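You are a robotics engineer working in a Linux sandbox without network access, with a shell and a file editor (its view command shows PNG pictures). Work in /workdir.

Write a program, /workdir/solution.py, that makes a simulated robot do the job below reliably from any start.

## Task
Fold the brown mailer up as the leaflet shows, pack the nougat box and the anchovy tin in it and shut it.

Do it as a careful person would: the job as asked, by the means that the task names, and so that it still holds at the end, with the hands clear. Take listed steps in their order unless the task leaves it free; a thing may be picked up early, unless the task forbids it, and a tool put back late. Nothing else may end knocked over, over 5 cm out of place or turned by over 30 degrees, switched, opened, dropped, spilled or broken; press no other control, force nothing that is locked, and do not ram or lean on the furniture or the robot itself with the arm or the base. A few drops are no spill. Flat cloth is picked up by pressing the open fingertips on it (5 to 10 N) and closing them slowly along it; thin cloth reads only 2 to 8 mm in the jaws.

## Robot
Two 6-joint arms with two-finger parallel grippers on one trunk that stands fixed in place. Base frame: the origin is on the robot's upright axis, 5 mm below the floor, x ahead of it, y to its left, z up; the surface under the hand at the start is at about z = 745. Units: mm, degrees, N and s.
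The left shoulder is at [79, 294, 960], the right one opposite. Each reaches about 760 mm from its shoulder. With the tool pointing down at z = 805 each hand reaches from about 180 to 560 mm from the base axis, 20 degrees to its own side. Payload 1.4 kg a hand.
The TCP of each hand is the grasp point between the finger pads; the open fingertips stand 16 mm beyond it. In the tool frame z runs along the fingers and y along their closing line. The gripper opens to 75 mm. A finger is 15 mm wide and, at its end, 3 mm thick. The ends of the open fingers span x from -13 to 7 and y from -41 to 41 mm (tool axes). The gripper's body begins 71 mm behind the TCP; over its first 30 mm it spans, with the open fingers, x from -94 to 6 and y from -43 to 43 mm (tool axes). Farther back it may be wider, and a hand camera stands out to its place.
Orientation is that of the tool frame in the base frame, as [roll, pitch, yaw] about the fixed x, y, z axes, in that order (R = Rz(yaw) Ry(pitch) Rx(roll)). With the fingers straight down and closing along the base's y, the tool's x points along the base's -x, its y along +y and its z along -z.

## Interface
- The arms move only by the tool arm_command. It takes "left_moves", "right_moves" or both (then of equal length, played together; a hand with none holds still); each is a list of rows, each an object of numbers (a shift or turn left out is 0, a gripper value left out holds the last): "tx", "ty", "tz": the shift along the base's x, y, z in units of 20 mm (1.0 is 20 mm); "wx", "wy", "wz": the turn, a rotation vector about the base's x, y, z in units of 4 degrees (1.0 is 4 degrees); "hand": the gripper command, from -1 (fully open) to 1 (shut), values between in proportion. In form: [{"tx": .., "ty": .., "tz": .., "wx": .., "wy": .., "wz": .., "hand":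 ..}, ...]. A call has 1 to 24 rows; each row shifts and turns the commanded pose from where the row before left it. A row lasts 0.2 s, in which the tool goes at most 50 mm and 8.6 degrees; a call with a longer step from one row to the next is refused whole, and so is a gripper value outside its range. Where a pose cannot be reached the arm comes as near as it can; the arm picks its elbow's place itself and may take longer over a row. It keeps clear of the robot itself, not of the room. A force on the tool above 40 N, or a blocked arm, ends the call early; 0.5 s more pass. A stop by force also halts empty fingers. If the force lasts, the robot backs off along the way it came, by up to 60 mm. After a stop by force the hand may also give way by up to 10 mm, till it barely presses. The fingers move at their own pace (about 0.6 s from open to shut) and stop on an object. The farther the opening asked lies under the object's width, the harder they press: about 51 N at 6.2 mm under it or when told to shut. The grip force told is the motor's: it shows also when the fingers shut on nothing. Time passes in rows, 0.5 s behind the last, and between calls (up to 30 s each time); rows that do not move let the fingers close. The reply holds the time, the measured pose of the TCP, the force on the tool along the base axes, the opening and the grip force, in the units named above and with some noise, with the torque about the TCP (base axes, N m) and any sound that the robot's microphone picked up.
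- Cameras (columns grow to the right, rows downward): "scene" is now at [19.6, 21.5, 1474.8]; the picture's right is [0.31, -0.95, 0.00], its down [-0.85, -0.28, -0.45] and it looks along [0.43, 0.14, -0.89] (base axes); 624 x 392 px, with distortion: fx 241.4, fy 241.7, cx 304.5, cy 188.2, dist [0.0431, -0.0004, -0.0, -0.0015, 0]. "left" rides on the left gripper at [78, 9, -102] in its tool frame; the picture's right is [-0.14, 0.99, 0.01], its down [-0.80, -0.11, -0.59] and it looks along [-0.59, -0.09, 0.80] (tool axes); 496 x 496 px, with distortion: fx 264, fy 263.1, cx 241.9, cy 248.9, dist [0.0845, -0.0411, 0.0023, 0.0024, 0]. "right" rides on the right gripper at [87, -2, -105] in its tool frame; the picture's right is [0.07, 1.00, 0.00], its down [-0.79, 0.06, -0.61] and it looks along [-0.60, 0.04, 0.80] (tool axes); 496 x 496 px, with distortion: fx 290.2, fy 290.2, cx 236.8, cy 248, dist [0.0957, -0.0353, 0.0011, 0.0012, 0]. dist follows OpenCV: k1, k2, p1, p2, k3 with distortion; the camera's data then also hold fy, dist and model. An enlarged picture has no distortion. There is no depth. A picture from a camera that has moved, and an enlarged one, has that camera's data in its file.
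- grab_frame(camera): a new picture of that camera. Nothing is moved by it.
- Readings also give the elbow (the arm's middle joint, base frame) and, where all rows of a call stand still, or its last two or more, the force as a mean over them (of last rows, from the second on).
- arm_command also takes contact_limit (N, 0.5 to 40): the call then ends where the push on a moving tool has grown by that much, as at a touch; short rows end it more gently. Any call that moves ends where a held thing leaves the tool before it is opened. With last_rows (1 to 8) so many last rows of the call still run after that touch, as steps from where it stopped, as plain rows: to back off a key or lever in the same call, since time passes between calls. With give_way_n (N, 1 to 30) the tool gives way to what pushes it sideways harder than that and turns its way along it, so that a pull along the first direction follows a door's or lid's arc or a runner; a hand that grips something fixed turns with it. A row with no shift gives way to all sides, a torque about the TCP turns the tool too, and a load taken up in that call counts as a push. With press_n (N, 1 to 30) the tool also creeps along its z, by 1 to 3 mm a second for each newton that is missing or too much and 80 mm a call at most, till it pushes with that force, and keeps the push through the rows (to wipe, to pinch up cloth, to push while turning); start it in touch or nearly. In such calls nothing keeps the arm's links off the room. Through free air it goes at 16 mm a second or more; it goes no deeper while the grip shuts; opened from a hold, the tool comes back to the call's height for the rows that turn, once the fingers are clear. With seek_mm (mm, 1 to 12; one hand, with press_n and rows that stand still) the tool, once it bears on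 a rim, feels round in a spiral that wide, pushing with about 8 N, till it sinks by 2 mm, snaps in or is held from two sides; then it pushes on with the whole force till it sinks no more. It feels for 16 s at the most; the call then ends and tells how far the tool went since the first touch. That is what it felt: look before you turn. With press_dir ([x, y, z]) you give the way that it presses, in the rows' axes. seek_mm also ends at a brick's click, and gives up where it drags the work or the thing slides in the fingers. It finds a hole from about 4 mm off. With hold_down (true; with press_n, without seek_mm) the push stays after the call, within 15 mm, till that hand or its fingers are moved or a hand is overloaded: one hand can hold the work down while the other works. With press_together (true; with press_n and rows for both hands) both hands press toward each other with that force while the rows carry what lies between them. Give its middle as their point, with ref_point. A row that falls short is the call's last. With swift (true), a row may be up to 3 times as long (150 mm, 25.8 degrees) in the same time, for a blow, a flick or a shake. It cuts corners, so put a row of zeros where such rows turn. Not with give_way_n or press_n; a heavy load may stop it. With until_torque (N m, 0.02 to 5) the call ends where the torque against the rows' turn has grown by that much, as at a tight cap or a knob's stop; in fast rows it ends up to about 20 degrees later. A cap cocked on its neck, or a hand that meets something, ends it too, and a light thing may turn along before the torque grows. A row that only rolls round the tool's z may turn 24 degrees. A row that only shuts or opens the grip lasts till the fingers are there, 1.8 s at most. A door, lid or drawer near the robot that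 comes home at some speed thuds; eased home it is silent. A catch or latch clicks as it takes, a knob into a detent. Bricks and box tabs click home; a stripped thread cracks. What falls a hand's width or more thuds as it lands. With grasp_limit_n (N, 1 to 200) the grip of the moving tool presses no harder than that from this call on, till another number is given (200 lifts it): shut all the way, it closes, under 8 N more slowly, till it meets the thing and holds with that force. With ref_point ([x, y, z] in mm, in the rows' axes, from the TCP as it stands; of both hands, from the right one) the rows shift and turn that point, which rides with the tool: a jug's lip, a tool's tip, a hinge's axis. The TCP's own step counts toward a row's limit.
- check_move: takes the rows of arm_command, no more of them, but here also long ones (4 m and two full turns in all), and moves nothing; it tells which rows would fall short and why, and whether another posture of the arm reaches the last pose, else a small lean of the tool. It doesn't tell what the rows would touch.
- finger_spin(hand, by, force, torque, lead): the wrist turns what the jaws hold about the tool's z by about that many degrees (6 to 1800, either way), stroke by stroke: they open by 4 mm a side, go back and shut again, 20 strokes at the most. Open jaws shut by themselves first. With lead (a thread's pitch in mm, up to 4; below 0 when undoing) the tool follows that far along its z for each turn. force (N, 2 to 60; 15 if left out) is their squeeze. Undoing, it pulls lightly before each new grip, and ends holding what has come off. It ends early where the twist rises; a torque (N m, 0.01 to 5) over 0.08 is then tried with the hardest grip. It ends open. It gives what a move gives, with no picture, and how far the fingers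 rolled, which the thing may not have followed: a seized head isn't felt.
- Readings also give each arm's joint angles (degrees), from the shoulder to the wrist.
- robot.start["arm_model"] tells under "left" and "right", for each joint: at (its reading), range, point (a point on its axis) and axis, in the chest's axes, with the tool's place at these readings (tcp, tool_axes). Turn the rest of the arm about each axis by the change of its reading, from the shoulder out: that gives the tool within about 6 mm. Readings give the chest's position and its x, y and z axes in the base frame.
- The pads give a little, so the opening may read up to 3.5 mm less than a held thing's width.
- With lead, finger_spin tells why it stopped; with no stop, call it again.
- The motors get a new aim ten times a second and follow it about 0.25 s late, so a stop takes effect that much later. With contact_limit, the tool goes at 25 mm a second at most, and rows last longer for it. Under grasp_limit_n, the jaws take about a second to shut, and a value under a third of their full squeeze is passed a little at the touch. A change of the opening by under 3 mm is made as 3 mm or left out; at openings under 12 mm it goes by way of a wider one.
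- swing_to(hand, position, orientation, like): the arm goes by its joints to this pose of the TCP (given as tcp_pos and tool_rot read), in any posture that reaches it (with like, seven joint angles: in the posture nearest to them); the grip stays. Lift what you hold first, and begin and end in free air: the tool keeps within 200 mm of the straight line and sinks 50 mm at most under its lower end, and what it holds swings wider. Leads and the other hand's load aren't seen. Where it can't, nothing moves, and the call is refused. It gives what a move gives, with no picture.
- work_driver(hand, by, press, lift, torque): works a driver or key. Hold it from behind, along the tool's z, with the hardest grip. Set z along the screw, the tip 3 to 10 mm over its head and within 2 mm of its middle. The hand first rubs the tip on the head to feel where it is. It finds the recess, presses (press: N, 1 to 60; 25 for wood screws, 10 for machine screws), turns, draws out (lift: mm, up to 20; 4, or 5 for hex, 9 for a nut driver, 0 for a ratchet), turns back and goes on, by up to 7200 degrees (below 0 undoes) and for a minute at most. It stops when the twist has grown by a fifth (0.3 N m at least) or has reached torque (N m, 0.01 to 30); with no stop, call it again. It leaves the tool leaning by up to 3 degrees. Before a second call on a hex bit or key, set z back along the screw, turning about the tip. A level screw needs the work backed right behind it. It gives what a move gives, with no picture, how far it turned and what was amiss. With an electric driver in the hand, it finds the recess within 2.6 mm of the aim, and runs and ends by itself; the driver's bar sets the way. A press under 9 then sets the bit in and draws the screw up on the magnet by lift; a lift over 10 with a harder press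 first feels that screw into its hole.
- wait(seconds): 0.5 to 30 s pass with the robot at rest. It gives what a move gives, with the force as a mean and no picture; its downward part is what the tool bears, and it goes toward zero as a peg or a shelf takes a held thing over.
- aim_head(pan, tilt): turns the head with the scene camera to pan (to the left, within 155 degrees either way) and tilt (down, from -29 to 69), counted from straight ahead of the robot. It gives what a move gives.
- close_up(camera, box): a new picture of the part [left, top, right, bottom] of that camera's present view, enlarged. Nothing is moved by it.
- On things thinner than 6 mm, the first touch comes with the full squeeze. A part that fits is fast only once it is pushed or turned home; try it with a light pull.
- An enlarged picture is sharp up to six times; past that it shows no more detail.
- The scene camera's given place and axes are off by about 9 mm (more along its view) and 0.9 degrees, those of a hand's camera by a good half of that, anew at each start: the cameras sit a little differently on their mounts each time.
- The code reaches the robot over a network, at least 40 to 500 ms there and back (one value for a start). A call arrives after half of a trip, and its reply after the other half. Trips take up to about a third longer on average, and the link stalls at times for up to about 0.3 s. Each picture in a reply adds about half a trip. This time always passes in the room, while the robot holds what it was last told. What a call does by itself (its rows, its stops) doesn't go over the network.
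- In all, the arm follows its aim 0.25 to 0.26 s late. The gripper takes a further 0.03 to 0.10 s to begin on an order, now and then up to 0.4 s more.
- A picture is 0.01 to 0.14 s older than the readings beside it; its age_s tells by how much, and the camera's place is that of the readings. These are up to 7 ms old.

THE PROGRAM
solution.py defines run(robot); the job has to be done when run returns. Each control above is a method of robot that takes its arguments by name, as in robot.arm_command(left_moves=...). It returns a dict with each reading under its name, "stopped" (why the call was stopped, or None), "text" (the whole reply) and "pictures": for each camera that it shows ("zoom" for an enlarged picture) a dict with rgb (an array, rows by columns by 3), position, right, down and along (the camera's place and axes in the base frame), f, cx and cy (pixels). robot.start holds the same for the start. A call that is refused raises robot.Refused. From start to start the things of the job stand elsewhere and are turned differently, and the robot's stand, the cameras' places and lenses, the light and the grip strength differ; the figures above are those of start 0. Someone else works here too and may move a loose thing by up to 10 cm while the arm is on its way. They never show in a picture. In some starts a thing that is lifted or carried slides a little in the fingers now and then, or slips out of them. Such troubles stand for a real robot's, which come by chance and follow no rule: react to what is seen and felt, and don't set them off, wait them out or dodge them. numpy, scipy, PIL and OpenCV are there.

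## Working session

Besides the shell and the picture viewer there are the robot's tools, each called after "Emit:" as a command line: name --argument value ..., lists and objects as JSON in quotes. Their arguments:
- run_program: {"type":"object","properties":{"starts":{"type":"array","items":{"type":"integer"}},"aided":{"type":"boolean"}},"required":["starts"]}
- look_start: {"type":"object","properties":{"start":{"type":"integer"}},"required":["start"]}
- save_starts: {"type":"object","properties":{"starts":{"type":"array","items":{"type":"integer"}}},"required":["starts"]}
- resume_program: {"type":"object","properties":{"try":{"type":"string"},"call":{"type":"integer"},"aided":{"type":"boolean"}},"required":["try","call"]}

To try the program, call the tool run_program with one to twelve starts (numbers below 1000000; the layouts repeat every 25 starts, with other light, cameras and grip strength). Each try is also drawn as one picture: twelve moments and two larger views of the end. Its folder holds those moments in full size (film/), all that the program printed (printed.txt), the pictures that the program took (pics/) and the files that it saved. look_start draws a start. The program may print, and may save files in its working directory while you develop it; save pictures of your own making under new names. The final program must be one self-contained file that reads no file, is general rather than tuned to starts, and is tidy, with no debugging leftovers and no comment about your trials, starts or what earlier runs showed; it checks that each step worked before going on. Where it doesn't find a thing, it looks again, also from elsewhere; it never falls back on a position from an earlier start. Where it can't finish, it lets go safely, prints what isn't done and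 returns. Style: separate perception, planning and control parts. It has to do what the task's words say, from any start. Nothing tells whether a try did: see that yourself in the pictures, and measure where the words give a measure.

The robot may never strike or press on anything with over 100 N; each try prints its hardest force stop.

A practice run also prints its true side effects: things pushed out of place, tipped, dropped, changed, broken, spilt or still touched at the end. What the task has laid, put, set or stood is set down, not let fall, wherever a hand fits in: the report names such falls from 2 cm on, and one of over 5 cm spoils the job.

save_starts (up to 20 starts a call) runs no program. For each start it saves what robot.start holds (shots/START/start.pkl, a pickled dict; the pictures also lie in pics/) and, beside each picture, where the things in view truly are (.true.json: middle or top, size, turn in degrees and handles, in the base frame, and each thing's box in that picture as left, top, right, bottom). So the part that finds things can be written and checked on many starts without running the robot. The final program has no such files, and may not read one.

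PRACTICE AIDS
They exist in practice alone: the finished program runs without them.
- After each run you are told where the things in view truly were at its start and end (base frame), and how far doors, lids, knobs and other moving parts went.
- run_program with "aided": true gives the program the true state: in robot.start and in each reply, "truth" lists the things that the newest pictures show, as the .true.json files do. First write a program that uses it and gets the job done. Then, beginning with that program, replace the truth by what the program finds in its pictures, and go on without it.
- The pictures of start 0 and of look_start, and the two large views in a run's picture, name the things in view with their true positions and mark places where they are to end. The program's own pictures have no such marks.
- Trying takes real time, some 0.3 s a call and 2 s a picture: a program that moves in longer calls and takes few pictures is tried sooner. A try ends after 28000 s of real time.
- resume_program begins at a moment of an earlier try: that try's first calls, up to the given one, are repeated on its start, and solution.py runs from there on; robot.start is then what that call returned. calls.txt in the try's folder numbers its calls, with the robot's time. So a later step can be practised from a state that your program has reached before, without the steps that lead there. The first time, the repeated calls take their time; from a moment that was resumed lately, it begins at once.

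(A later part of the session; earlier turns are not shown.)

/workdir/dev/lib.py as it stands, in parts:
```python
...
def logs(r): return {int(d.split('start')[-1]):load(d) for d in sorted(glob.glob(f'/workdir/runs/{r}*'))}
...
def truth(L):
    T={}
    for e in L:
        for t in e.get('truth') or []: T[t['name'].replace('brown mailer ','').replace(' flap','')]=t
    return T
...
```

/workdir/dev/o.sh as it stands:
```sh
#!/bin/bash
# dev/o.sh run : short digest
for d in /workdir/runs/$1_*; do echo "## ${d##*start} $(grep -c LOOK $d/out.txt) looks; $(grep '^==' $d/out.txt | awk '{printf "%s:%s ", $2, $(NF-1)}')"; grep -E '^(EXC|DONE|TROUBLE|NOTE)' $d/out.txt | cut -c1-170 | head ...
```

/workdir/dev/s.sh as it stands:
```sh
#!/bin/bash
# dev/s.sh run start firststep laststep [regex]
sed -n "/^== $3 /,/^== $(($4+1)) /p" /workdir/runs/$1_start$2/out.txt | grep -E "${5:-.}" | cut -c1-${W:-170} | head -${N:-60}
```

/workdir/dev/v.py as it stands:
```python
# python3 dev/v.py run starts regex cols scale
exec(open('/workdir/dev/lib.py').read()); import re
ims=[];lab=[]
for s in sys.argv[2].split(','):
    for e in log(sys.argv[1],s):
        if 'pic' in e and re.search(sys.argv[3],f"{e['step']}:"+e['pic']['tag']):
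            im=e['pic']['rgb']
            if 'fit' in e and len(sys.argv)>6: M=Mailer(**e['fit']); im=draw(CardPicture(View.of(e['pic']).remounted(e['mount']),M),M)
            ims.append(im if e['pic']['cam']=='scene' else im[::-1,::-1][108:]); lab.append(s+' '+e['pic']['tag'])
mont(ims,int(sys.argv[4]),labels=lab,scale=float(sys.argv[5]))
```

Emit:
run_program --starts '[53,55,57,62,66,54,60,52]' --aided true

```text
start 53: the program ran to its end; ended at 1431 s after 810 calls; force stops 0; side effects: none; picture: runs/068_start53/film.png
truly, at the start (base frame, mm): brown mailer middle [375.0, -83.0, 743.0], turned -83.0 degrees; nougat box middle [499.0, 216.0, 750.0], turned 142.0 degrees; brown mailer inside top [379.0, -83.0, 745.0], turned -83.0 degrees; anchovy tin middle [349.0, -456.0, 752.0], turned 149.0 degrees; brown mailer right front ear middle [306.0, -206.0, 743.0], turned to -0.0 degrees (shut 90.0, open 0.0); brown mailer front wall middle [291.0, -94.0, 743.0], turned to 0.0 degrees (shut 90.0, open 0.0); brown mailer right outer wall middle [390.0, -206.0, 743.0], turned to -0.0 degrees (shut 90.0, open 0.0); brown mailer right wall top middle [394.0, -240.0, 743.0], turned to -0.0 degrees (shut 90.0, open 0.0); piston middle [223.0, 640.0, 767.0], turned -96.0 degrees; brown mailer right inner wall middle [398.0, -273.0, 743.0], turned to 0.0 degrees (shut 90.0, open 0.0); steel barrel middle [363.0, 678.0, 787.0], turned -155.0 degrees; brown mailer right back ear middle [471.0, -186.0, 743.0], turned to -0.0 degrees (shut 90.0, open 0.0); brown mailer left front ear middle [278.0, 19.0, 743.0], turned to -0.0 degrees (shut 90.0, open 0.0); brown mailer back wall middle [459.0, -73.0, 743.0], turned to -0.0 degrees (shut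 90.0, open 0.0); brown mailer left outer wall middle [360.0, 40.0, 743.0], turned to -0.0 degrees (shut 90.0, open 0.0); brown mailer left inner wall middle [352.0, 106.0, 743.0], turned to 0.0 degrees (shut 90.0, open 0.0)
truly, at the end (base frame, mm): brown mailer left wall top middle [334.0, -50.0, 804.0], turned to 94.8 degrees (shut 90.0, open 0.0); brown mailer front wall middle [423.0, -107.0, 773.0], turned to 89.3 degrees (shut 90.0, open 0.0); brown mailer tuck flap middle [423.0, -104.0, 773.0], turned to 88.1 degrees (shut 90.0, open 0.0); brown mailer left lid wing middle [341.0, -49.0, 780.0], turned to 88.0 degrees (shut 90.0, open 0.0); brown mailer left outer wall middle [331.0, -50.0, 774.0], turned to 89.6 degrees (shut 90.0, open 0.0); brown mailer left inner wall middle [337.0, -50.0, 774.0], turned to 85.5 degrees (shut 90.0, open 0.0); brown mailer lid middle [424.0, -52.0, 802.0], turned to 91.5 degrees (shut 90.0, open 0.0); brown mailer right wall top middle [514.0, -55.0, 805.0], turned to 83.6 degrees (shut 90.0, open 0.0); brown mailer right front ear middle [513.0, -85.0, 773.0], turned to 89.5 degrees (shut 90.0, open 0.0); brown mailer back wall middle [425.0, 1.0, 774.0], turned to 91.1 degrees (shut 90.0, open 0.0); brown mailer right lid wing middle [506.0, -53.0, 779.0], turned to 89.0 degrees (shut 90.0, open 0.0); brown mailer right inner wall middle [510.0, -55.0, 775.0], turned to 95.7 degrees (shut 90.0, open 0.0); brown mailer right outer wall middle [518.0, -55.0, 774.0], turned to 89.6 degrees (shut 90.0, open 0.0); piston middle [223.0, 640.0, 767.0], turned -96.0 degrees; steel barrel middle [363.0, 678.0, 787.0], turned -155.0 degrees; mailer leaflet middle [544.0, -526.0, 874.0], turned -109.0 degrees
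truly, parts that move: brown mailer right front ear turns from 90 (shut) to 0 (open) degrees: -0 at the start, -75.2 to 145.9 on the way, 89.5 at the end; brown mailer front wall turns from 90 (shut) to 0 (open) degrees: 0 at the start, 0 to 160.1 on the way, 89.3 at the end; brown mailer right outer wall turns from 90 (shut) to 0 (open) degrees: -0 at the start, -0 to 90.4 on the way, 89.6 at the end; brown mailer right wall top turns from 90 (shut) to 0 (open) degrees: -0 at the start, -0 to 98.7 on the way, 83.6 at the end; brown mailer right inner wall turns from 90 (shut) to 0 (open) degrees: 0 at the start, 0 to 103.2 on the way, 95.7 at the end; brown mailer right back ear turns from 90 (shut) to 0 (open) degrees: -0 at the start, -73.4 to 143.5 on the way, 89.5 at the end; brown mailer left front ear turns from 90 (shut) to 0 (open) degrees: -0 at the start, -75.2 to 145.6 on the way, 89.5 at the end; brown mailer back wall turns from 90 (shut) to 0 (open) degrees: -0 at the start, -0.4 to 159.5 on the way, 91.1 at the end

start 55: the program ran to its end; ended at 1253 s after 745 calls; force stops 0; side effects: none; picture: runs/068_start55/film.png
truly, at the start (base frame, mm): brown mailer middle [450.0, -121.0, 748.0], turned -107.0 degrees; nougat box middle [595.0, 167.0, 755.0], turned 126.0 degrees; brown mailer inside top [454.0, -122.0, 750.0], turned -107.0 degrees; anchovy tin middle [374.0, -380.0, 756.0], turned -35.0 degrees; piston middle [388.0, 671.0, 771.0], turned -46.0 degrees; brown mailer right inner wall middle [394.0, -304.0, 748.0], turned to 0.0 degrees (shut 90.0, open 0.0); steel barrel middle [528.0, 643.0, 792.0], turned -44.0 degrees; mailer leaflet middle [636.0, -547.0, 879.0], turned -113.0 degrees; brown mailer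 right wall top middle [404.0, -272.0, 748.0], turned to 0.0 degrees (shut 90.0, open 0.0); brown mailer right outer wall middle [414.0, -240.0, 748.0], turned to -0.0 degrees (shut 90.0, open 0.0); brown mailer right front ear middle [337.0, -205.0, 748.0], turned to -0.0 degrees (shut 90.0, open 0.0)
truly, at the end (base frame, mm): brown mailer left front ear middle [336.0, -25.0, 777.0], turned to 89.5 degrees (shut 90.0, open 0.0); brown mailer left wall top middle [336.0, 6.0, 810.0], turned to 82.6 degrees (shut 90.0, open 0.0); brown mailer front wall middle [426.0, -49.0, 778.0], turned to 89.4 degrees (shut 90.0, open 0.0); brown mailer tuck flap middle [426.0, -46.0, 777.0], turned to 88.1 degrees (shut 90.0, open 0.0); brown mailer left lid wing middle [344.0, 7.0, 784.0], turned to 89.0 degrees (shut 90.0, open 0.0); brown mailer left outer wall middle [333.0, 6.0, 779.0], turned to 89.6 degrees (shut 90.0, open 0.0); brown mailer left inner wall middle [340.0, 6.0, 780.0], turned to 96.6 degrees (shut 90.0, open 0.0); brown mailer lid middle [427.0, 6.0, 807.0], turned to 91.5 degrees (shut 90.0, open 0.0); brown mailer right front ear middle [517.0, -26.0, 777.0], turned to 89.5 degrees (shut 90.0, open 0.0); brown mailer right wall top middle [517.0, 5.0, 810.0], turned to 83.3 degrees (shut 90.0, open 0.0); brown mailer back wall middle [427.0, 59.0, 779.0], turned to 91.0 degrees (shut 90.0, open 0.0); brown mailer right lid wing middle [508.0, 6.0, 784.0], turned to 90.5 degrees (shut 90.0, open 0.0); brown mailer right inner wall middle [513.0, 5.0, 780.0], turned to 96.0 degrees (shut 90.0, open 0.0); brown mailer right outer wall middle [520.0, 5.0, 779.0], turned to 89.6 degrees (shut 90.0, open 0.0); piston middle [388.0, 671.0, 771.0], turned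 -46.0 degrees; steel barrel middle [528.0, 643.0, 792.0], turned -44.0 degrees
truly, parts that move: brown mailer right inner wall turns from 90 (shut) to 0 (open) degrees: 0 at the start, -1 to 104.7 on the way, 96 at the end; brown mailer right wall top turns from 90 (shut) to 0 (open) degrees: 0 at the start, -0.9 to 99.6 on the way, 83.3 at the end; brown mailer right outer wall turns from 90 (shut) to 0 (open) degrees: -0 at the start, -0 to 90.4 on the way, 89.6 at the end; brown mailer right front ear turns from 90 (shut) to 0 (open) degrees: -0 at the start, -74.5 to 145.8 on the way, 89.5 at the end; brown mailer right back ear turns from 90 (shut) to 0 (open) degrees: -0 at the start, -75.1 to 144.8 on the way, 89.5 at the end; brown mailer front wall turns from 90 (shut) to 0 (open) degrees: 0 at the start, 0 to 159.9 on the way, 89.4 at the end; brown mailer right lid wing turns from 90 (shut) to 0 (open) degrees: 0 at the start, 0 to 156.8 on the way, 90.5 at the end; brown mailer left front ear turns from 90 (shut) to 0 (open) degrees: -0 at the start, -74.5 to 145.9 on the way, 89.5 at the end

start 57: the program ran to its end; ended at 1409 s after 715 calls; force stops 0; side effects: none; picture: runs/068_start57/film.png
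truly, at the start (base frame, mm): brown mailer middle [465.0, -73.0, 750.0], turned -105.0 degrees; nougat box middle [461.0, 237.0, 757.0], turned -81.0 degrees; brown mailer inside top [468.0, -74.0, 751.0], turned -105.0 degrees; anchovy tin middle [418.0, -465.0, 758.0], turned 104.0 degrees; brown mailer right front ear middle [355.0, -162.0, 750.0], turned to -0.0 degrees (shut 90.0, open 0.0); brown mailer left front ear middle [413.0, 58.0, 750.0], turned to -0.0 degrees (shut 90.0, open 0.0); brown mailer front wall middle [383.0, -52.0, 750.0], turned to 0.0 degrees (shut 90.0, open 0.0); brown mailer right outer wall middle [433.0, -193.0, 750.0], turned to -0.0 degrees (shut 90.0, open 0.0); brown mailer right wall top middle [425.0, -226.0, 750.0], turned to -0.0 degrees (shut 90.0, open 0.0); brown mailer right inner wall middle [416.0, -258.0, 750.0], turned to 0.0 degrees (shut 90.0, open 0.0); brown mailer left outer wall middle [496.0, 47.0, 750.0], turned to -0.0 degrees (shut 90.0, open 0.0); brown mailer left wall top middle [504.0, 80.0, 750.0], turned to 0.0 degrees (shut 90.0, open 0.0); brown mailer left inner wall middle [513.0, 112.0, 750.0], turned to 0.0 degrees (shut 90.0, open 0.0); brown mailer right back ear middle [516.0, -204.0, 750.0], turned to -0.0 degrees (shut 90.0, open 0.0); brown mailer back wall middle [547.0, -94.0, 750.0], turned to -0.0 degrees (shut 90.0, open 0.0); brown mailer left back ear middle [574.0, 16.0, 750.0], turned to 0.0 degrees (shut 90.0, open 0.0)
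truly, at the end (base frame, mm): brown mailer left wall top middle [316.0, 0.0, 811.0], turned to 82.4 degrees (shut 90.0, open 0.0); brown mailer front wall middle [406.0, -55.0, 780.0], turned to 89.4 degrees (shut 90.0, open 0.0); brown mailer tuck flap middle [406.0, -52.0, 779.0], turned to 88.1 degrees (shut 90.0, open 0.0); brown mailer left lid wing middle [323.0, 1.0, 786.0], turned to 89.0 degrees (shut 90.0, open 0.0); brown mailer left outer wall middle [312.0, 0.0, 780.0], turned to 89.6 degrees (shut 90.0, open 0.0); brown mailer left inner wall middle [319.0, 0.0, 782.0], turned to 96.8 degrees (shut 90.0, open 0.0); steel barrel middle [389.0, 590.0, 800.0], turned -54.0 degrees; brown mailer lid middle [406.0, 0.0, 808.0], turned to 91.5 degrees (shut 90.0, open 0.0); piston middle [283.0, 602.0, 773.0], turned -64.0 degrees; brown mailer right front ear middle [496.0, -31.0, 779.0], turned to 89.5 degrees (shut 90.0, open 0.0); brown mailer right wall top middle [496.0, 0.0, 811.0], turned to 83.1 degrees (shut 90.0, open 0.0); brown mailer right lid wing middle [488.0, 1.0, 786.0], turned to 89.0 degrees (shut 90.0, open 0.0); brown mailer back wall middle [406.0, 53.0, 780.0], turned to 91.0 degrees (shut 90.0, open 0.0); brown mailer right inner wall middle [492.0, 0.0, 782.0], turned to 96.1 degrees (shut 90.0, open 0.0); brown mailer right outer wall middle [499.0, 0.0, 780.0], turned to 89.6 degrees (shut 90.0, open 0.0)
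truly, parts that move: brown mailer right front ear turns from 90 (shut) to 0 (open) degrees: -0 at the start, -75.4 to 148.8 on the way, 89.5 at the end; brown mailer left front ear turns from 90 (shut) to 0 (open) degrees: -0 at the start, -75.4 to 149.2 on the way, 89.5 at the end; brown mailer front wall turns from 90 (shut) to 0 (open) degrees: 0 at the start, 0 to 160.2 on the way, 89.4 at the end; brown mailer right outer wall turns from 90 (shut) to 0 (open) degrees: -0 at the start, -0 to 90.4 on the way, 89.6 at the end; brown mailer right wall top turns from 90 (shut) to 0 (open) degrees: -0 at the start, -0.1 to 98.7 on the way, 83.1 at the end; brown mailer right inner wall turns from 90 (shut) to 0 (open) degrees: 0 at the start, 0 to 110.6 on the way, 96.1 at the end; brown mailer left outer wall turns from 90 (shut) to 0 (open) degrees: -0 at the start, -0 to 90.4 on the way, 89.6 at the end; brown mailer left wall top turns from 90 (shut) to 0 (open) degrees: 0 at the start, 0 to 99.6 on the way, 82.4 at the end

start 62: the program ran to its end; ended at 1410 s after 786 calls; force stops 1, the hardest at 40 N; side effects: none; picture: runs/068_start62/film.png
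truly, at the start (base frame, mm): brown mailer middle [371.0, -13.0, 746.0], turned -87.0 degrees; nougat box middle [438.0, 332.0, 753.0], turned -54.0 degrees; brown mailer inside top [375.0, -13.0, 748.0], turned -87.0 degrees; anchovy tin middle [311.0, -292.0, 755.0], turned -157.0 degrees; brown mailer right front ear middle [294.0, -131.0, 746.0], turned to -0.0 degrees (shut 90.0, open 0.0); brown mailer left front ear middle [282.0, 96.0, 746.0], turned to -0.0 degrees (shut 90.0, open 0.0); brown mailer left wall top middle [362.0, 144.0, 746.0], turned to 0.0 degrees (shut 90.0, open 0.0); brown mailer left outer wall middle [364.0, 111.0, 746.0], turned to -0.0 degrees (shut 90.0, open 0.0); brown mailer left inner wall middle [360.0, 178.0, 746.0], turned to 0.0 degrees (shut 90.0, open 0.0); brown mailer right outer wall middle [377.0, -137.0, 746.0], turned to -0.0 degrees (shut 90.0, open 0.0); brown mailer right wall top middle [379.0, -171.0, 746.0], turned to -0.0 degrees (shut 90.0, open 0.0); brown mailer front wall middle [287.0, -18.0, 746.0], turned to 0.0 degrees (shut 90.0, open 0.0); brown mailer right inner wall middle [381.0, -204.0, 746.0], turned to 0.0 degrees (shut 90.0, open 0.0); brown mailer left back ear middle [448.0, 105.0, 746.0], turned to 0.0 degrees (shut 90.0, open 0.0); brown mailer right back ear middle [460.0, -122.0, 746.0], turned to -0.0 degrees (shut 90.0, open 0.0); brown mailer back wall middle [455.0, -9.0, 746.0], turned to -0.0 degrees (shut 90.0, open 0.0)
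truly, at the end (base frame, mm): brown mailer left front ear middle [308.0, -26.0, 775.0], turned to 89.5 degrees (shut 90.0, open 0.0); brown mailer left wall top middle [308.0, 4.0, 808.0], turned to 81.4 degrees (shut 90.0, open 0.0); brown mailer front wall middle [398.0, -51.0, 776.0], turned to 89.3 degrees (shut 90.0, open 0.0); brown mailer tuck flap middle [398.0, -48.0, 775.0], turned to 88.1 degrees (shut 90.0, open 0.0); brown mailer left lid wing middle [316.0, 5.0, 782.0], turned to 89.0 degrees (shut 90.0, open 0.0); brown mailer left inner wall middle [312.0, 4.0, 778.0], turned to 97.8 degrees (shut 90.0, open 0.0); brown mailer left outer wall middle [305.0, 4.0, 777.0], turned to 89.6 degrees (shut 90.0, open 0.0); brown mailer lid middle [399.0, 4.0, 805.0], turned to 91.5 degrees (shut 90.0, open 0.0); brown mailer right front ear middle [488.0, -28.0, 775.0], turned to 89.5 degrees (shut 90.0, open 0.0); brown mailer right wall top middle [489.0, 2.0, 808.0], turned to 81.0 degrees (shut 90.0, open 0.0); brown mailer back wall middle [399.0, 57.0, 777.0], turned to 91.1 degrees (shut 90.0, open 0.0); brown mailer right lid wing middle [481.0, 4.0, 782.0], turned to 89.0 degrees (shut 90.0, open 0.0); brown mailer right inner wall middle [485.0, 2.0, 778.0], turned to 98.2 degrees (shut 90.0, open 0.0); brown mailer right outer wall middle [492.0, 2.0, 777.0], turned to 89.6 degrees (shut 90.0, open 0.0); mailer leaflet middle [588.0, -421.0, 877.0], turned -107.0 degrees
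truly, parts that move: brown mailer right front ear turns from 90 (shut) to 0 (open) degrees: -0 at the start, -77.8 to 150.4 on the way, 89.5 at the end; brown mailer left front ear turns from 90 (shut) to 0 (open) degrees: -0 at the start, -77.8 to 155.2 on the way, 89.5 at the end; brown mailer left wall top turns from 90 (shut) to 0 (open) degrees: 0 at the start, 0 to 99.6 on the way, 81.4 at the end; brown mailer left outer wall turns from 90 (shut) to 0 (open) degrees: -0 at the start, -0 to 90.4 on the way, 89.6 at the end; brown mailer left inner wall turns from 90 (shut) to 0 (open) degrees: 0 at the start, 0 to 106.8 on the way, 97.8 at the end; brown mailer right outer wall turns from 90 (shut) to 0 (open) degrees: -0 at the start, -0 to 90.4 on the way, 89.6 at the end; brown mailer right wall top turns from 90 (shut) to 0 (open) degrees: -0 at the start, -0.1 to 99.6 on the way, 81 at the end; brown mailer front wall turns from 90 (shut) to 0 (open) degrees: 0 at the start, 0 to 160.9 on the way, 89.3 at the end

start 66: the program ran to its end; ended at 1343 s after 785 calls; force stops 1, the hardest at 43 N; side effects: none; picture: runs/068_start66/film.png
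truly, at the start (base frame, mm): brown mailer middle [385.0, -4.0, 736.0], turned -90.0 degrees; nougat box middle [308.0, -323.0, 743.0], turned 109.0 degrees; brown mailer inside top [389.0, -4.0, 738.0], turned -90.0 degrees; anchovy tin middle [465.0, 285.0, 745.0], turned 5.0 degrees; brown mailer right outer wall middle [385.0, -128.0, 736.0], turned to -0.0 degrees (shut 90.0, open 0.0); brown mailer right wall top middle [386.0, -162.0, 736.0], turned to -0.0 degrees (shut 90.0, open 0.0); brown mailer left inner wall middle [384.0, 187.0, 736.0], turned to 0.0 degrees (shut 90.0, open 0.0); brown mailer left wall top middle [384.0, 154.0, 736.0], turned to 0.0 degrees (shut 90.0, open 0.0); brown mailer right inner wall middle [386.0, -195.0, 736.0], turned to 0.0 degrees (shut 90.0, open 0.0); brown mailer right front ear middle [302.0, -118.0, 736.0], turned to -0.0 degrees (shut 90.0, open 0.0); brown mailer left outer wall middle [384.0, 120.0, 736.0], turned to -0.0 degrees (shut 90.0, open 0.0); brown mailer left front ear middle [301.0, 109.0, 736.0], turned to -0.0 degrees (shut 90.0, open 0.0); brown mailer right back ear middle [468.0, -117.0, 736.0], turned to -0.0 degrees (shut 90.0, open 0.0); brown mailer left back ear middle [467.0, 110.0, 736.0], turned to 0.0 degrees (shut 90.0, open 0.0); brown mailer front wall middle [300.0, -5.0, 736.0], turned to 0.0 degrees (shut 90.0, open 0.0); brown mailer back wall middle [469.0, -4.0, 736.0], turned to -0.0 degrees (shut 90.0, open 0.0)
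truly, at the end (base frame, mm): brown mailer left wall top middle [318.0, 7.0, 798.0], turned to 82.2 degrees (shut 90.0, open 0.0); brown mailer front wall middle [407.0, -48.0, 766.0], turned to 89.4 degrees (shut 90.0, open 0.0); brown mailer tuck flap middle [407.0, -45.0, 765.0], turned to 88.1 degrees (shut 90.0, open 0.0); brown mailer left lid wing middle [325.0, 8.0, 772.0], turned to 89.0 degrees (shut 90.0, open 0.0); brown mailer left inner wall middle [321.0, 7.0, 768.0], turned to 97.0 degrees (shut 90.0, open 0.0); brown mailer left outer wall middle [314.0, 7.0, 767.0], turned to 89.6 degrees (shut 90.0, open 0.0); brown mailer lid middle [408.0, 7.0, 795.0], turned to 91.5 degrees (shut 90.0, open 0.0); mailer leaflet middle [501.0, -462.0, 867.0], turned -118.0 degrees; brown mailer left back ear middle [318.0, 37.0, 765.0], turned to 89.5 degrees (shut 90.0, open 0.0); brown mailer right front ear middle [498.0, -25.0, 765.0], turned to 89.5 degrees (shut 90.0, open 0.0); brown mailer right wall top middle [498.0, 6.0, 798.0], turned to 81.4 degrees (shut 90.0, open 0.0); brown mailer back wall middle [408.0, 60.0, 767.0], turned to 91.1 degrees (shut 90.0, open 0.0); steel barrel middle [381.0, 660.0, 782.0], turned -66.0 degrees; brown mailer right lid wing middle [490.0, 7.0, 772.0], turned to 89.0 degrees (shut 90.0, open 0.0); brown mailer right inner wall middle [494.0, 6.0, 768.0], turned to 97.8 degrees (shut 90.0, open 0.0); brown mailer right outer wall middle [501.0, 6.0, 767.0], turned to 89.6 degrees (shut 90.0, open 0.0)
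truly, parts that move: brown mailer right outer wall turns from 90 (shut) to 0 (open) degrees: -0 at the start, -0 to 90.4 on the way, 89.6 at the end; brown mailer right wall top turns from 90 (shut) to 0 (open) degrees: -0 at the start, -0.1 to 99.7 on the way, 81.4 at the end; brown mailer left inner wall turns from 90 (shut) to 0 (open) degrees: 0 at the start, -1.3 to 107.8 on the way, 97 at the end; brown mailer left wall top turns from 90 (shut) to 0 (open) degrees: 0 at the start, -1.3 to 98.8 on the way, 82.2 at the end; brown mailer right inner wall turns from 90 (shut) to 0 (open) degrees: 0 at the start, 0 to 109.5 on the way, 97.8 at the end; brown mailer right front ear turns from 90 (shut) to 0 (open) degrees: -0 at the start, -76.9 to 149.9 on the way, 89.5 at the end; brown mailer left outer wall turns from 90 (shut) to 0 (open) degrees: -0 at the start, -0 to 90.4 on the way, 89.6 at the end; brown mailer left front ear turns from 90 (shut) to 0 (open) degrees: -0 at the start, -76.9 to 146.3 on the way, 89.5 at the end

start 54: the program ran to its end; ended at 1331 s after 746 calls; force stops 0; side effects: none; picture: runs/068_start54/film.png
truly, at the start (base frame, mm): brown mailer middle [405.0, 170.0, 734.0], turned -174.0 degrees; nougat box middle [393.0, 462.0, 741.0], turned 31.0 degrees; brown mailer inside top [406.0, 166.0, 736.0], turned -174.0 degrees; anchovy tin middle [382.0, -194.0, 743.0], turned 121.0 degrees; brown mailer right lid wing middle [320.0, -8.0, 734.0], turned to 0.0 degrees (shut 90.0, open 0.0); brown mailer right back ear middle [301.0, 76.0, 734.0], turned to 0.0 degrees (shut 90.0, open 0.0); brown mailer right front ear middle [284.0, 241.0, 734.0], turned to -0.0 degrees (shut 90.0, open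 0.0); brown mailer front wall middle [396.0, 254.0, 734.0], turned to 0.0 degrees (shut 90.0, open 0.0); brown mailer lid middle [423.0, 4.0, 734.0], turned to -0.0 degrees (shut 90.0, open 0.0); brown mailer right wall top middle [249.0, 154.0, 734.0], turned to -0.0 degrees (shut 90.0, open 0.0); brown mailer right outer wall middle [282.0, 157.0, 734.0], turned to -0.0 degrees (shut 90.0, open 0.0); brown mailer right inner wall middle [215.0, 150.0, 734.0], turned to -0.0 degrees (shut 90.0, open 0.0); brown mailer back wall middle [415.0, 86.0, 734.0], turned to -0.0 degrees (shut 90.0, open 0.0); brown mailer tuck flap middle [432.0, -75.0, 734.0], turned to -0.0 degrees (shut 90.0, open 0.0); brown mailer left front ear middle [510.0, 265.0, 734.0], turned to -0.0 degrees (shut 90.0, open 0.0); brown mailer left lid wing middle [527.0, 15.0, 734.0], turned to 0.0 degrees (shut 90.0, open 0.0)
truly, at the end (base frame, mm): brown mailer left wall top middle [325.0, 7.0, 796.0], turned to 82.4 degrees (shut 90.0, open 0.0); brown mailer front wall middle [415.0, -48.0, 764.0], turned to 89.4 degrees (shut 90.0, open 0.0); brown mailer tuck flap middle [415.0, -45.0, 764.0], turned to 88.1 degrees (shut 90.0, open 0.0); brown mailer left lid wing middle [333.0, 8.0, 771.0], turned to 89.0 degrees (shut 90.0, open 0.0); brown mailer left inner wall middle [329.0, 7.0, 766.0], turned to 96.9 degrees (shut 90.0, open 0.0); brown mailer left outer wall middle [321.0, 7.0, 765.0], turned to 89.6 degrees (shut 90.0, open 0.0); brown mailer lid middle [415.0, 7.0, 793.0], turned to 91.5 degrees (shut 90.0, open 0.0); brown mailer right front ear middle [505.0, -24.0, 764.0], turned to 89.5 degrees (shut 90.0, open 0.0); brown mailer right wall top middle [505.0, 6.0,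 796.0], turned to 83.0 degrees (shut 90.0, open 0.0); mailer leaflet middle [637.0, -276.0, 865.0], turned -100.0 degrees; brown mailer back wall middle [415.0, 60.0, 765.0], turned to 91.1 degrees (shut 90.0, open 0.0); brown mailer right lid wing middle [497.0, 7.0, 770.0], turned to 89.0 degrees (shut 90.0, open 0.0); brown mailer right inner wall middle [501.0, 6.0, 766.0], turned to 96.2 degrees (shut 90.0, open 0.0); brown mailer right outer wall middle [508.0, 6.0, 765.0], turned to 89.6 degrees (shut 90.0, open 0.0)
truly, parts that move: brown mailer right lid wing turns from 90 (shut) to 0 (open) degrees: 0 at the start, 0 to 149.1 on the way, 89 at the end; brown mailer right back ear turns from 90 (shut) to 0 (open) degrees: 0 at the start, -74 to 147 on the way, 89.5 at the end; brown mailer right front ear turns from 90 (shut) to 0 (open) degrees: -0 at the start, -74.3 to 144.8 on the way, 89.5 at the end; brown mailer front wall turns from 90 (shut) to 0 (open) degrees: 0 at the start, 0 to 159.8 on the way, 89.4 at the end; brown mailer lid turns from 90 (shut) to 0 (open) degrees: -0 at the start, -100.7 to 91.5 on the way, 91.5 at the end; brown mailer right wall top turns from 90 (shut) to 0 (open) degrees: -0 at the start, -0.9 to 98.8 on the way, 83 at the end; brown mailer right outer wall turns from 90 (shut) to 0 (open) degrees: -0 at the start, -0 to 90.4 on the way, 89.6 at the end; brown mailer right inner wall turns from 90 (shut) to 0 (open) degrees: -0 at the start, -1 to 107.2 on the way, 96.2 at the end

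start 60: the program ran to its end; ended at 1673 s after 885 calls; force stops 0; side effects: none; picture: runs/068_start60/film.png
truly, at the start (base frame, mm): brown mailer middle [509.0, 151.0, 741.0], turned 8.0 degrees; nougat box middle [399.0, 477.0, 748.0], turned -166.0 degrees; brown mailer inside top [509.0, 155.0, 743.0], turned 8.0 degrees; anchovy tin middle [463.0, -33.0, 749.0], turned -17.0 degrees; mailer leaflet middle [670.0, -186.0, 872.0], turned -85.0 degrees; brown mailer left lid wing middle [382.0, 302.0, 741.0], turned to -0.0 degrees (shut 90.0, open 0.0); brown mailer tuck flap middle [474.0, 395.0, 741.0], turned to -0.0 degrees (shut 90.0, open 0.0); steel barrel middle [196.0, 904.0, 792.0], turned -114.0 degrees; brown mailer lid middle [485.0, 317.0, 741.0], turned to 0.0 degrees (shut 90.0, open 0.0); brown mailer left back ear middle [385.0, 217.0, 741.0], turned to 0.0 degrees (shut 90.0, open 0.0)
truly, at the end (base frame, mm): brown mailer middle [411.0, 14.0, 741.0], turned 1.0 degrees; nougat box middle [413.0, 15.0, 751.0], turned -179.0 degrees; brown mailer inside top [411.0, 18.0, 743.0], turned 1.0 degrees; anchovy tin middle [486.0, -381.0, 749.0], turned 0.0 degrees; brown mailer tuck flap middle [409.0, 155.0, 882.0], turned to 68.5 degrees (shut 90.0, open 0.0); brown mailer left lid wing middle [328.0, 102.0, 848.0], turned to 91.7 degrees (shut 90.0, open 0.0); brown mailer lid middle [410.0, 114.0, 829.0], turned to -58.7 degrees (shut 90.0, open 0.0)
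truly, parts that move: brown mailer left lid wing turns from 90 (shut) to 0 (open) degrees: -0 at the start, -8.1 to 158.6 on the way, 91.7 at the end; brown mailer tuck flap turns from 90 (shut) to 0 (open) degrees: -0 at the start, -12 to 117.6 on the way, 68.5 at the end; brown mailer lid turns from 90 (shut) to 0 (open) degrees: 0 at the start, -99.2 to 7.3 on the way, -58.7 at the end; brown mailer left back ear turns from 90 (shut) to 0 (open) degrees: 0 at the start, -74.4 to 148.8 on the way, 89.5 at the end; brown mailer left inner wall turns from 90 (shut) to 0 (open) degrees: -0 at the start, -1.4 to 108.3 on the way, 96.6 at the end; brown mailer left wall top turns from 90 (shut) to 0 (open) degrees: -0 at the start, -1.4 to 99.4 on the way, 82.7 at the end; brown mailer left outer wall turns from 90 (shut) to 0 (open) degrees: 0 at the start, -0.8 to 90.4 on the way, 89.6 at the end; brown mailer back wall turns from 90 (shut) to 0 (open) degrees: 0 at the start, -0.1 to 159.9 on the way, 89.3 at the end

start 52: the program ran to its end; ended at 1532 s after 737 calls; force stops 0; side effects: none; picture: runs/068_start52/film.png
truly, at the start (base frame, mm): brown mailer middle [462.0, 202.0, 738.0], turned -100.0 degrees; nougat box middle [468.0, 491.0, 745.0], turned 17.0 degrees; brown mailer inside top [465.0, 201.0, 740.0], turned -100.0 degrees; anchovy tin middle [459.0, -78.0, 746.0], turned 162.0 degrees; steel barrel middle [267.0, 857.0, 788.0], turned -37.0 degrees; piston middle [151.0, 835.0, 762.0], turned -128.0 degrees; brown mailer left front ear middle [400.0, 329.0, 738.0], turned to -0.0 degrees (shut 90.0, open 0.0); brown mailer left inner wall middle [496.0, 390.0, 738.0], turned to 0.0 degrees (shut 90.0, open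 0.0); brown mailer left wall top middle [490.0, 357.0, 738.0], turned to 0.0 degrees (shut 90.0, open 0.0); brown mailer left outer wall middle [484.0, 324.0, 738.0], turned to -0.0 degrees (shut 90.0, open 0.0); mailer leaflet middle [764.0, -175.0, 869.0], turned -94.0 degrees
truly, at the end (base frame, mm): brown mailer left wall top middle [349.0, 16.0, 800.0], turned to 81.8 degrees (shut 90.0, open 0.0); brown mailer front wall middle [438.0, -39.0, 768.0], turned to 89.4 degrees (shut 90.0, open 0.0); brown mailer tuck flap middle [438.0, -36.0, 768.0], turned to 88.1 degrees (shut 90.0, open 0.0); brown mailer left lid wing middle [356.0, 17.0, 775.0], turned to 89.0 degrees (shut 90.0, open 0.0); brown mailer left outer wall middle [345.0, 16.0, 769.0], turned to 89.6 degrees (shut 90.0, open 0.0); brown mailer left inner wall middle [352.0, 16.0, 770.0], turned to 97.5 degrees (shut 90.0, open 0.0); brown mailer lid middle [439.0, 16.0, 797.0], turned to 91.5 degrees (shut 90.0, open 0.0); brown mailer back wall middle [439.0, 69.0, 769.0], turned to 91.0 degrees (shut 90.0, open 0.0); brown mailer right front ear middle [529.0, -16.0, 768.0], turned to 89.5 degrees (shut 90.0, open 0.0); brown mailer right wall top middle [529.0, 15.0, 800.0], turned to 83.5 degrees (shut 90.0, open 0.0); brown mailer right lid wing middle [521.0, 16.0, 774.0], turned to 89.0 degrees (shut 90.0, open 0.0); brown mailer right inner wall middle [525.0, 15.0, 770.0], turned to 95.8 degrees (shut 90.0, open 0.0); brown mailer right outer wall middle [532.0, 15.0, 769.0], turned to 89.6 degrees (shut 90.0, open 0.0)
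truly, parts that move: brown mailer left front ear turns from 90 (shut) to 0 (open) degrees: -0 at the start, -72.9 to 146.8 on the way, 89.5 at the end; brown mailer left inner wall turns from 90 (shut) to 0 (open) degrees: 0 at the start, 0 to 107.2 on the way, 97.5 at the end; brown mailer left wall top turns from 90 (shut) to 0 (open) degrees: 0 at the start, 0 to 99.6 on the way, 81.8 at the end; brown mailer left outer wall turns from 90 (shut) to 0 (open) degrees: -0 at the start, -0 to 90.4 on the way, 89.6 at the end; brown mailer front wall turns from 90 (shut) to 0 (open) degrees: 0 at the start, 0 to 159.3 on the way, 89.4 at the end; brown mailer right front ear turns from 90 (shut) to 0 (open) degrees: -0 at the start, -72.9 to 142.7 on the way, 89.5 at the end; brown mailer left back ear turns from 90 (shut) to 0 (open) degrees: 0 at the start, -28.4 to 149.1 on the way, 89.5 at the end; brown mailer right outer wall turns from 90 (shut) to 0 (open) degrees: -0 at the start, -0 to 91 on the way, 89.6 at the end
```

```bash
cd /workdir; mkdir -p bak/v3 && cp src/* bak/v3/; sed -i "s/| cut -c1-170/| grep -v 'heard: click' | cut -c1-170/" dev/o.sh; dev/o.sh 068 8
```

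```text
## 52 25 looks; 0:t0 1:t152 2:t276 3:t424 4:t554 5:t716 6:t946 7:t1069 8:t1174 9:t1176 10:t1262 11:t1331 12:t1398 13:t1458 
NOTE 355 ['the right forearm leant on something, up to 7 N'] ['push_back_wall', 'push_round']
NOTE 356 ['the right forearm leant on something, up to 7 N'] ['raise_back_wall', 'push_back_wall']
NOTE 357 ['the right forearm leant on something, up to 7 N'] ['raise_back_wall', 'lift_off']
DONE
## 53 28 looks; 0:t0 1:t128 2:t185 3:t329 4:t469 5:t605 6:t805 7:t923 8:t1035 9:t1059 10:t1138 11:t1201 12:t1254 13:t1309 
NOTE 531 ['stopped in row 1 (right hand): the held thing left the tool'] ['operation', 'roll_side']
NOTE 590 ['stopped in row 1 (left hand): the held thing left the tool'] ['operation', 'roll_side']
DONE
## 54 25 looks; 0:t0 1:t129 2:t232 3:t371 4:t483 5:t623 6:t825 7:t937 8:t1015 9:t1016 10:t1094 11:t1158 12:t1216 13:t1267 
NOTE 546 ['stopped in row 1 (right hand): the held thing left the tool'] ['operation', 'roll_side']
DONE
## 55 25 looks; 0:t0 1:t115 2:t218 3:t339 4:t447 5:t582 6:t770 7:t868 8:t951 9:t952 10:t1028 11:t1089 12:t1140 13:t1192 
DONE
## 57 25 looks; 0:t0 1:t144 2:t210 3:t325 4:t480 5:t627 6:t853 7:t967 8:t1070 9:t1072 10:t1156 11:t1221 12:t1279 13:t1340 
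NOTE 222 ["left hand out of reach: row 1 (row 1: the arm would meet the robot's body; short by 11.0 mm and 2.0 degrees)"] ['hold_base', 'press']
TROUBLE a move was cut short: out of reach
NOTE 228 ["left hand out of reach: row 1 (row 1: the arm would meet the robot's body; short by 4.0 mm and 1.0 degrees)"] ['hold_base', 'press']
TROUBLE a move was cut short: out of reach
NOTE 326 ['the right forearm leant on something, up to 4 N'] ['raise_back_wall', 'push_back_wall']
DONE
## 60 30 looks; 0:t0 1:t128 2:t234 3:t307 4:t468 5:t610 6:t859 7:t1001 8:t1104 9:t1105 10:t1184 11:t1248 12:t1307 
NOTE 340 ['the right forearm leant on something, up to 4 N'] ['raise_back_wall', 'push_back_wall']
NOTE 374 ['the left forearm leant on something, up to 5 N'] ['fold_ear', 'push_round']
NOTE 379 ['the left forearm leant on something, up to 4 N'] ['fold_ear', 'push_round']
NOTE 380 ['the left forearm leant on something, up to 5 N'] ['fold_ear', 'push_round']
NOTE 381 ['the left forearm leant on something, up to 5 N'] ['fold_ear', 'push_round']
NOTE 383 ['the left forearm leant on something, up to 4 N'] ['fold_ear', 'push_round']
NOTE 541 ['stopped in row 1 (right hand): the held thing left the tool'] ['operation', 'roll_side']
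NOTE 626 ['stopped in row 1 (left hand): the held thing left the tool'] ['operation', 'roll_side']
## 62 27 looks; 0:t0 1:t131 2:t234 3:t324 4:t440 5:t576 6:t810 7:t946 8:t1068 9:t1088 10:t1168 11:t1231 12:t1290 13:t1346 
NOTE 412 ['stopped in row 5 (right hand): the force on the tool passed its limit at 40 N '] ['fold_ears', 'fold_ear']
TROUBLE a move was cut short: stopped in row 5 (right hand): the force on the tool passed its limi
DONE
## 66 27 looks; 0:t0 1:t122 2:t219 3:t307 4:t462 5:t592 6:t814 7:t944 8:t1040 9:t1042 10:t1117 11:t1177 12:t1230 13:t1282 
NOTE 440 ['stopped in row 2 (left hand): the force on the tool passed its limit at 43 N '] ['fold_ear', 'push_round']
TROUBLE a move was cut short: stopped in row 2 (left hand): the force on the tool passed its limit
NOTE 632 ['stopped in row 1 (left hand): the held thing left the tool'] ['operation', 'roll_side']
DONE
```

```bash
cd /workdir && N=12 dev/s.sh 068 60 12 12; grep cal runs/068_start60/out.txt; dev/s.sh 068 53 13 13; dev/s.sh 068 62 5 5 | head -12; dev/s.sh 068 66 5 5 | head -12
```

```text
== 12 pack the anchovy tin #721 t1307 cpu33
SAW #724 anc [482. -387.5 739.7] 0 -> ([-14.5, -10.5], 0) c0.61 true ([486.0, -381.0, 749.0], 0.0, 0) right p15 [0. -0.] w13
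SAW #732 anc [481.6 -387.5 739.7] 0 -> ([-14.0, -10.0], 0) c0.59 true ([486.0, -381.0, 749.0], 0.0, 0) right p15 [0. -0.] w13
SAW #740 anc [482. -387.5 739.7] 0 -> ([-14.0, -9.5], 0) c0.61 true ([486.0, -381.0, 749.0], 0.0, 0) right p15 [0. -0.] w13
SAW #748 anc [481.7 -387.7 739.7] 0 -> ([-14.0, -9.5], 0) c0.61 true ([486.0, -381.0, 749.0], 0.0, 0) right p15 [0. -0.] w13
TROUBLE the anchovy tin does not stay where it is seen
LOOK #753 t1375 q0.89 413 9 -0 (+2 -5 +0 -1)
SAW #757 anc [481.7 -387.7 739.7] 0 -> ([-13.5, -9.5], 0) c0.61 true ([486.0, -381.0, 749.0], 0.0, 0) right p15 [0. -0.] w13
SAW #765 anc [482. -387.7 739.7] 0 -> ([-14.0, -9.5], 0) c0.59 true ([486.0, -381.0, 749.0], 0.0, 0) right p15 [0. -0.] w13
SAW #773 anc [481.7 -387.7 739.7] 0 -> ([-14.0, -10.0], 0) c0.61 true ([486.0, -381.0, 749.0], 0.0, 0) right p15 [0. -0.] w13
SAW #781 anc [481.6 -387.5 739.7] 0 -> ([-13.5, -9.0], 0) c0.61 true ([486.0, -381.0, 749.0], 0.0, 0) right p15 [0. -0.] w13
TROUBLE the anchovy tin does not stay where it is seen
== 0 find the mailer and calibrate the arms on it #0 t0 cpu0
cal left [0.5 0.2 0.3 0.7 0.9 0.7 0.3 0.6 0.6 0.7 0.6 0.6] [-0.6 -0.7  0.2 -2.7 -0.4  0.7] [-11.1   1.6  -9.4]
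cal right [2.4 1.3 0.6 1.3 1.4 1.1 1.9 1.9 1.9 1.  0.9 0.6] [-1.2  1.5 -1.4  5.3 -1.9  2.8] [  1.4   2.  -12.7]
== 13 shut the lid #751 t1309 cpu33
. lid138 #758 t1332 l e[8 5 11] F[0 -1 -1] w0.0 | 419 5 -1 bw=91 fw=91 liw=93 lwt=87 l=28
. tuck112 #764 t1342 r e[-3 5 0] F[0 2 -1] w0.0 | 419 -2 -1
. both159 #768 t1346 r e[-1 3 3] F[0 2 0] w0.0 | 420 -28 -1
. home170 #771 t1353 l e[6 5 1] F[0 0 -2] w0.0 | 419 -36 -1
. home180 #773 t1356 l e[0 9 -4] F[0 0 -3] w0.0 | 419 -42 0 l=7
. home180 #775 t1358 l e[0 9 -5] F[0 0 -6] w0.0 | 419 -42 0
. home180 #777 t1361 l e[-40 36 -56] F[0 0 -10] w0.0 | 419 -42 0
LOOK #780 t1370 q0.90 420 -51 -1 (-1 -4 -0 +0) fw=91 bw=91 l=7
. lid138 #787 t1392 l e[6 2 14] F[0 -1 -1] w0.0 | 425 -54 -1 liw=86 llw=87 lwt=95 l=38 rlw=87
. tuck112 #793 t1401 r e[1 1 4] F[0 2 -1] w0.0 | 425 -54 -1 l=41 t=114
. both159 #797 t1406 r e[0 0 0] F[0 2 0] w0.0 | 425 -54 -1 l=60
. home170 #800 t1412 l e[3 -4 8] F[0 0 -2] w0.0 | 425 -54 -1 l=70 t=103
. home180 #802 t1415 l e[2 -4 3] F[0 0 -3] w0.0 | 425 -54 -1 l=85 rlw=89 t=94
. home180 #804 t1417 l e[0 -1 -4] F[0 0 -6] w0.0 | 424 -52 -1 fw=89 l=92 t=88
. home180 #806 t1420 l e[-1 0 -6] F[0 0 -10] w0.0 | 424 -52 -1
LOOK #809 t1429 q0.93 423 -57 -2 (-1 -5 -0 -1) fw=90 l=85(92) t=88
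DONE
== 5 fold in the ears #337 t576 cpu18
LOOK #346 t601 q0.96 399 8 -90 (+15 +4 -2 +0) fw=89 bw=86 t=5 rbe=-42
. pushed #375 t642 l e[-1 1 0] F[0 -1 0] w0.0 | 386 6 -90 bw=81 fw=88 lbe=-42 lfe=151 l=-40 rbe=-42
. pushed #403 t677 l e[0 2 -2] F[0 -1 -1] w0.0 | 387 6 -90 lbe=141 lfe=88
LOOK #408 t688 q0.97 402 10 -90 (+15 +3 -2 -0) fw=87 bw=82 t=13 lfe=88 lbe=83
NOTE 412 ['stopped in row 5 (right hand): the force on the tool passed its limit at 40 N '] ['fold_ears', 'fold_ear']
TROUBLE a move was cut short: stopped in row 5 (right hand): the force on the tool passed its limi
LOOK #419 t721 q0.97 402 10 -90 (+15 +4 -2 -0)
. pushed #448 t761 r e[1 1 0] F[0 0 -1] w0.0 | 388 6 -90 lbe=82 rfe=148
. pushed #476 t796 r e[2 -1 1] F[0 0 0] w0.0 | 388 6 -90 bw=77 rbe=146 rfe=87
LOOK #481 t807 q0.99 403 9 -90 (+14 +4 -2 -0) fw=89 bw=78 t=19 rfe=88 rbe=86
== 6 roll in the right side #482 t810 cpu21
== 5 fold in the ears #365 t592 cpu19
LOOK #374 t617 q0.96 397 59 -90 (+8 -2 -2 +0) fw=90 bw=85 rbe=-42
. pushed #402 t655 l e[-1 1 1] F[-1 0 1] w0.0 | 389 61 -90 bw=81 fw=88 lbe=-42 lfe=146 llw=-2 l=-40 rbe=-42
. pushed #430 t688 l e[-1 1 -1] F[1 0 0] w0.0 | 389 61 -90 lbe=143 lfe=86
LOOK #435 t698 q0.97 397 59 -90 (+8 -2 -2 +0) fw=87 bw=82 t=-4 lfe=86 lbe=83
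NOTE 440 ['stopped in row 2 (left hand): the force on the tool passed its limit at 43 N '] ['fold_ear', 'push_round']
TROUBLE a move was cut short: stopped in row 2 (left hand): the force on the tool passed its limit
LOOK #447 t732 q0.97 403 55 -89 (+8 -2 -2 +0) t=-9
. pushed #475 t769 r e[-1 -1 1] F[-1 0 0] w0.0 | 398 54 -89 lbe=83 rfe=149
. pushed #503 t802 r e[2 -1 0] F[0 0 0] w0.0 | 398 54 -89 rbe=145 rfe=87
LOOK #508 t812 q0.98 406 52 -89 (+8 -2 -2 +0) rfe=88 rbe=85
== 6 roll in the right side #509 t814 cpu23
```

```bash
cd /workdir && for s in 52 53 54 55 57 60 62 66; do echo "$s $(dev/s.sh 068 $s 9 9 'wend|LOOK' | grep -oE '(e\[[^]]*\]|[lr]lw=[0-9()]+| l=[-0-9]+)' | tr '\n' ' ') || $(dev/s.sh 068 $s 13 13 'lid138' | grep -oE '(e\[[^]]*\]|[lr]lw=[0-9()]+| l=[-0-9]+)' | tr '\n' ' ')"; done; python3 - <<'E'
exec(open('/workdir/dev/lib.py').read())
for s,L in logs('068').items():
    T=truth([e for e in L if e['step']<13]); print(s,T['left lid wing']['now'],T['right lid wing']['now'],end=' | ')
E
python3 dev/v.py 068 53,54 '^9:.*(wend|look)|^13:.*(tuck112)' 6 0.55
```

```text
52 e[-3 2 -4] llw=154  l=-42 llw=90 e[-5 0 -7]  l=-44 rlw=149 rlw=88  || e[3 -3 6]  l=43 
53 e[-1 1 -2] llw=144  l=-55 llw=84 e[-1 2 -1]  l=-53 rlw=145 rlw=85  || e[8 5 11]  l=28 e[6 2 14] llw=87  l=38 rlw=87 
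54 e[-5 1 -5] llw=152  l=-52 llw=89 e[-3 -2 -3] rlw=149 rlw=87  || e[2 -3 6]  l=41 
55 e[-5 1 -6] llw=150  l=-52 llw=88 e[-4 -2 -5]  l=-50 rlw=156 rlw=92  || e[2 -3 7]  l=41 
57 e[-4 2 -3] llw=147  l=-52 llw=86 e[-5 -1 -3] rlw=148 rlw=88  || e[2 -3 6] llw=88  l=40 
60 e[-3 4 -5] llw=158  l=-50 llw=93 e[-5 -5 -7]  l=-54 rlw=154 rlw=91  || 
62 e[-2 -1 -3] llw=150  l=-52 llw=88 e[-5 1 -3] rlw=151 rlw=88  || e[-1 -2 4]  l=41 
66 e[-4 0 -3] llw=149  l=-51 llw=87 e[-5 -3 -6] rlw=148 rlw=86  || e[2 -4 4] llw=88  l=43 rlw=88 
52 88.5 87.2 | 53 82.9 84.0 | 54 88.4 86.5 | 55 86.7 90.6 | 57 85.5 86.5 | 60 91.7 89.7 | 62 86.8 87.4 | 66 86.3 85.5 | 
```

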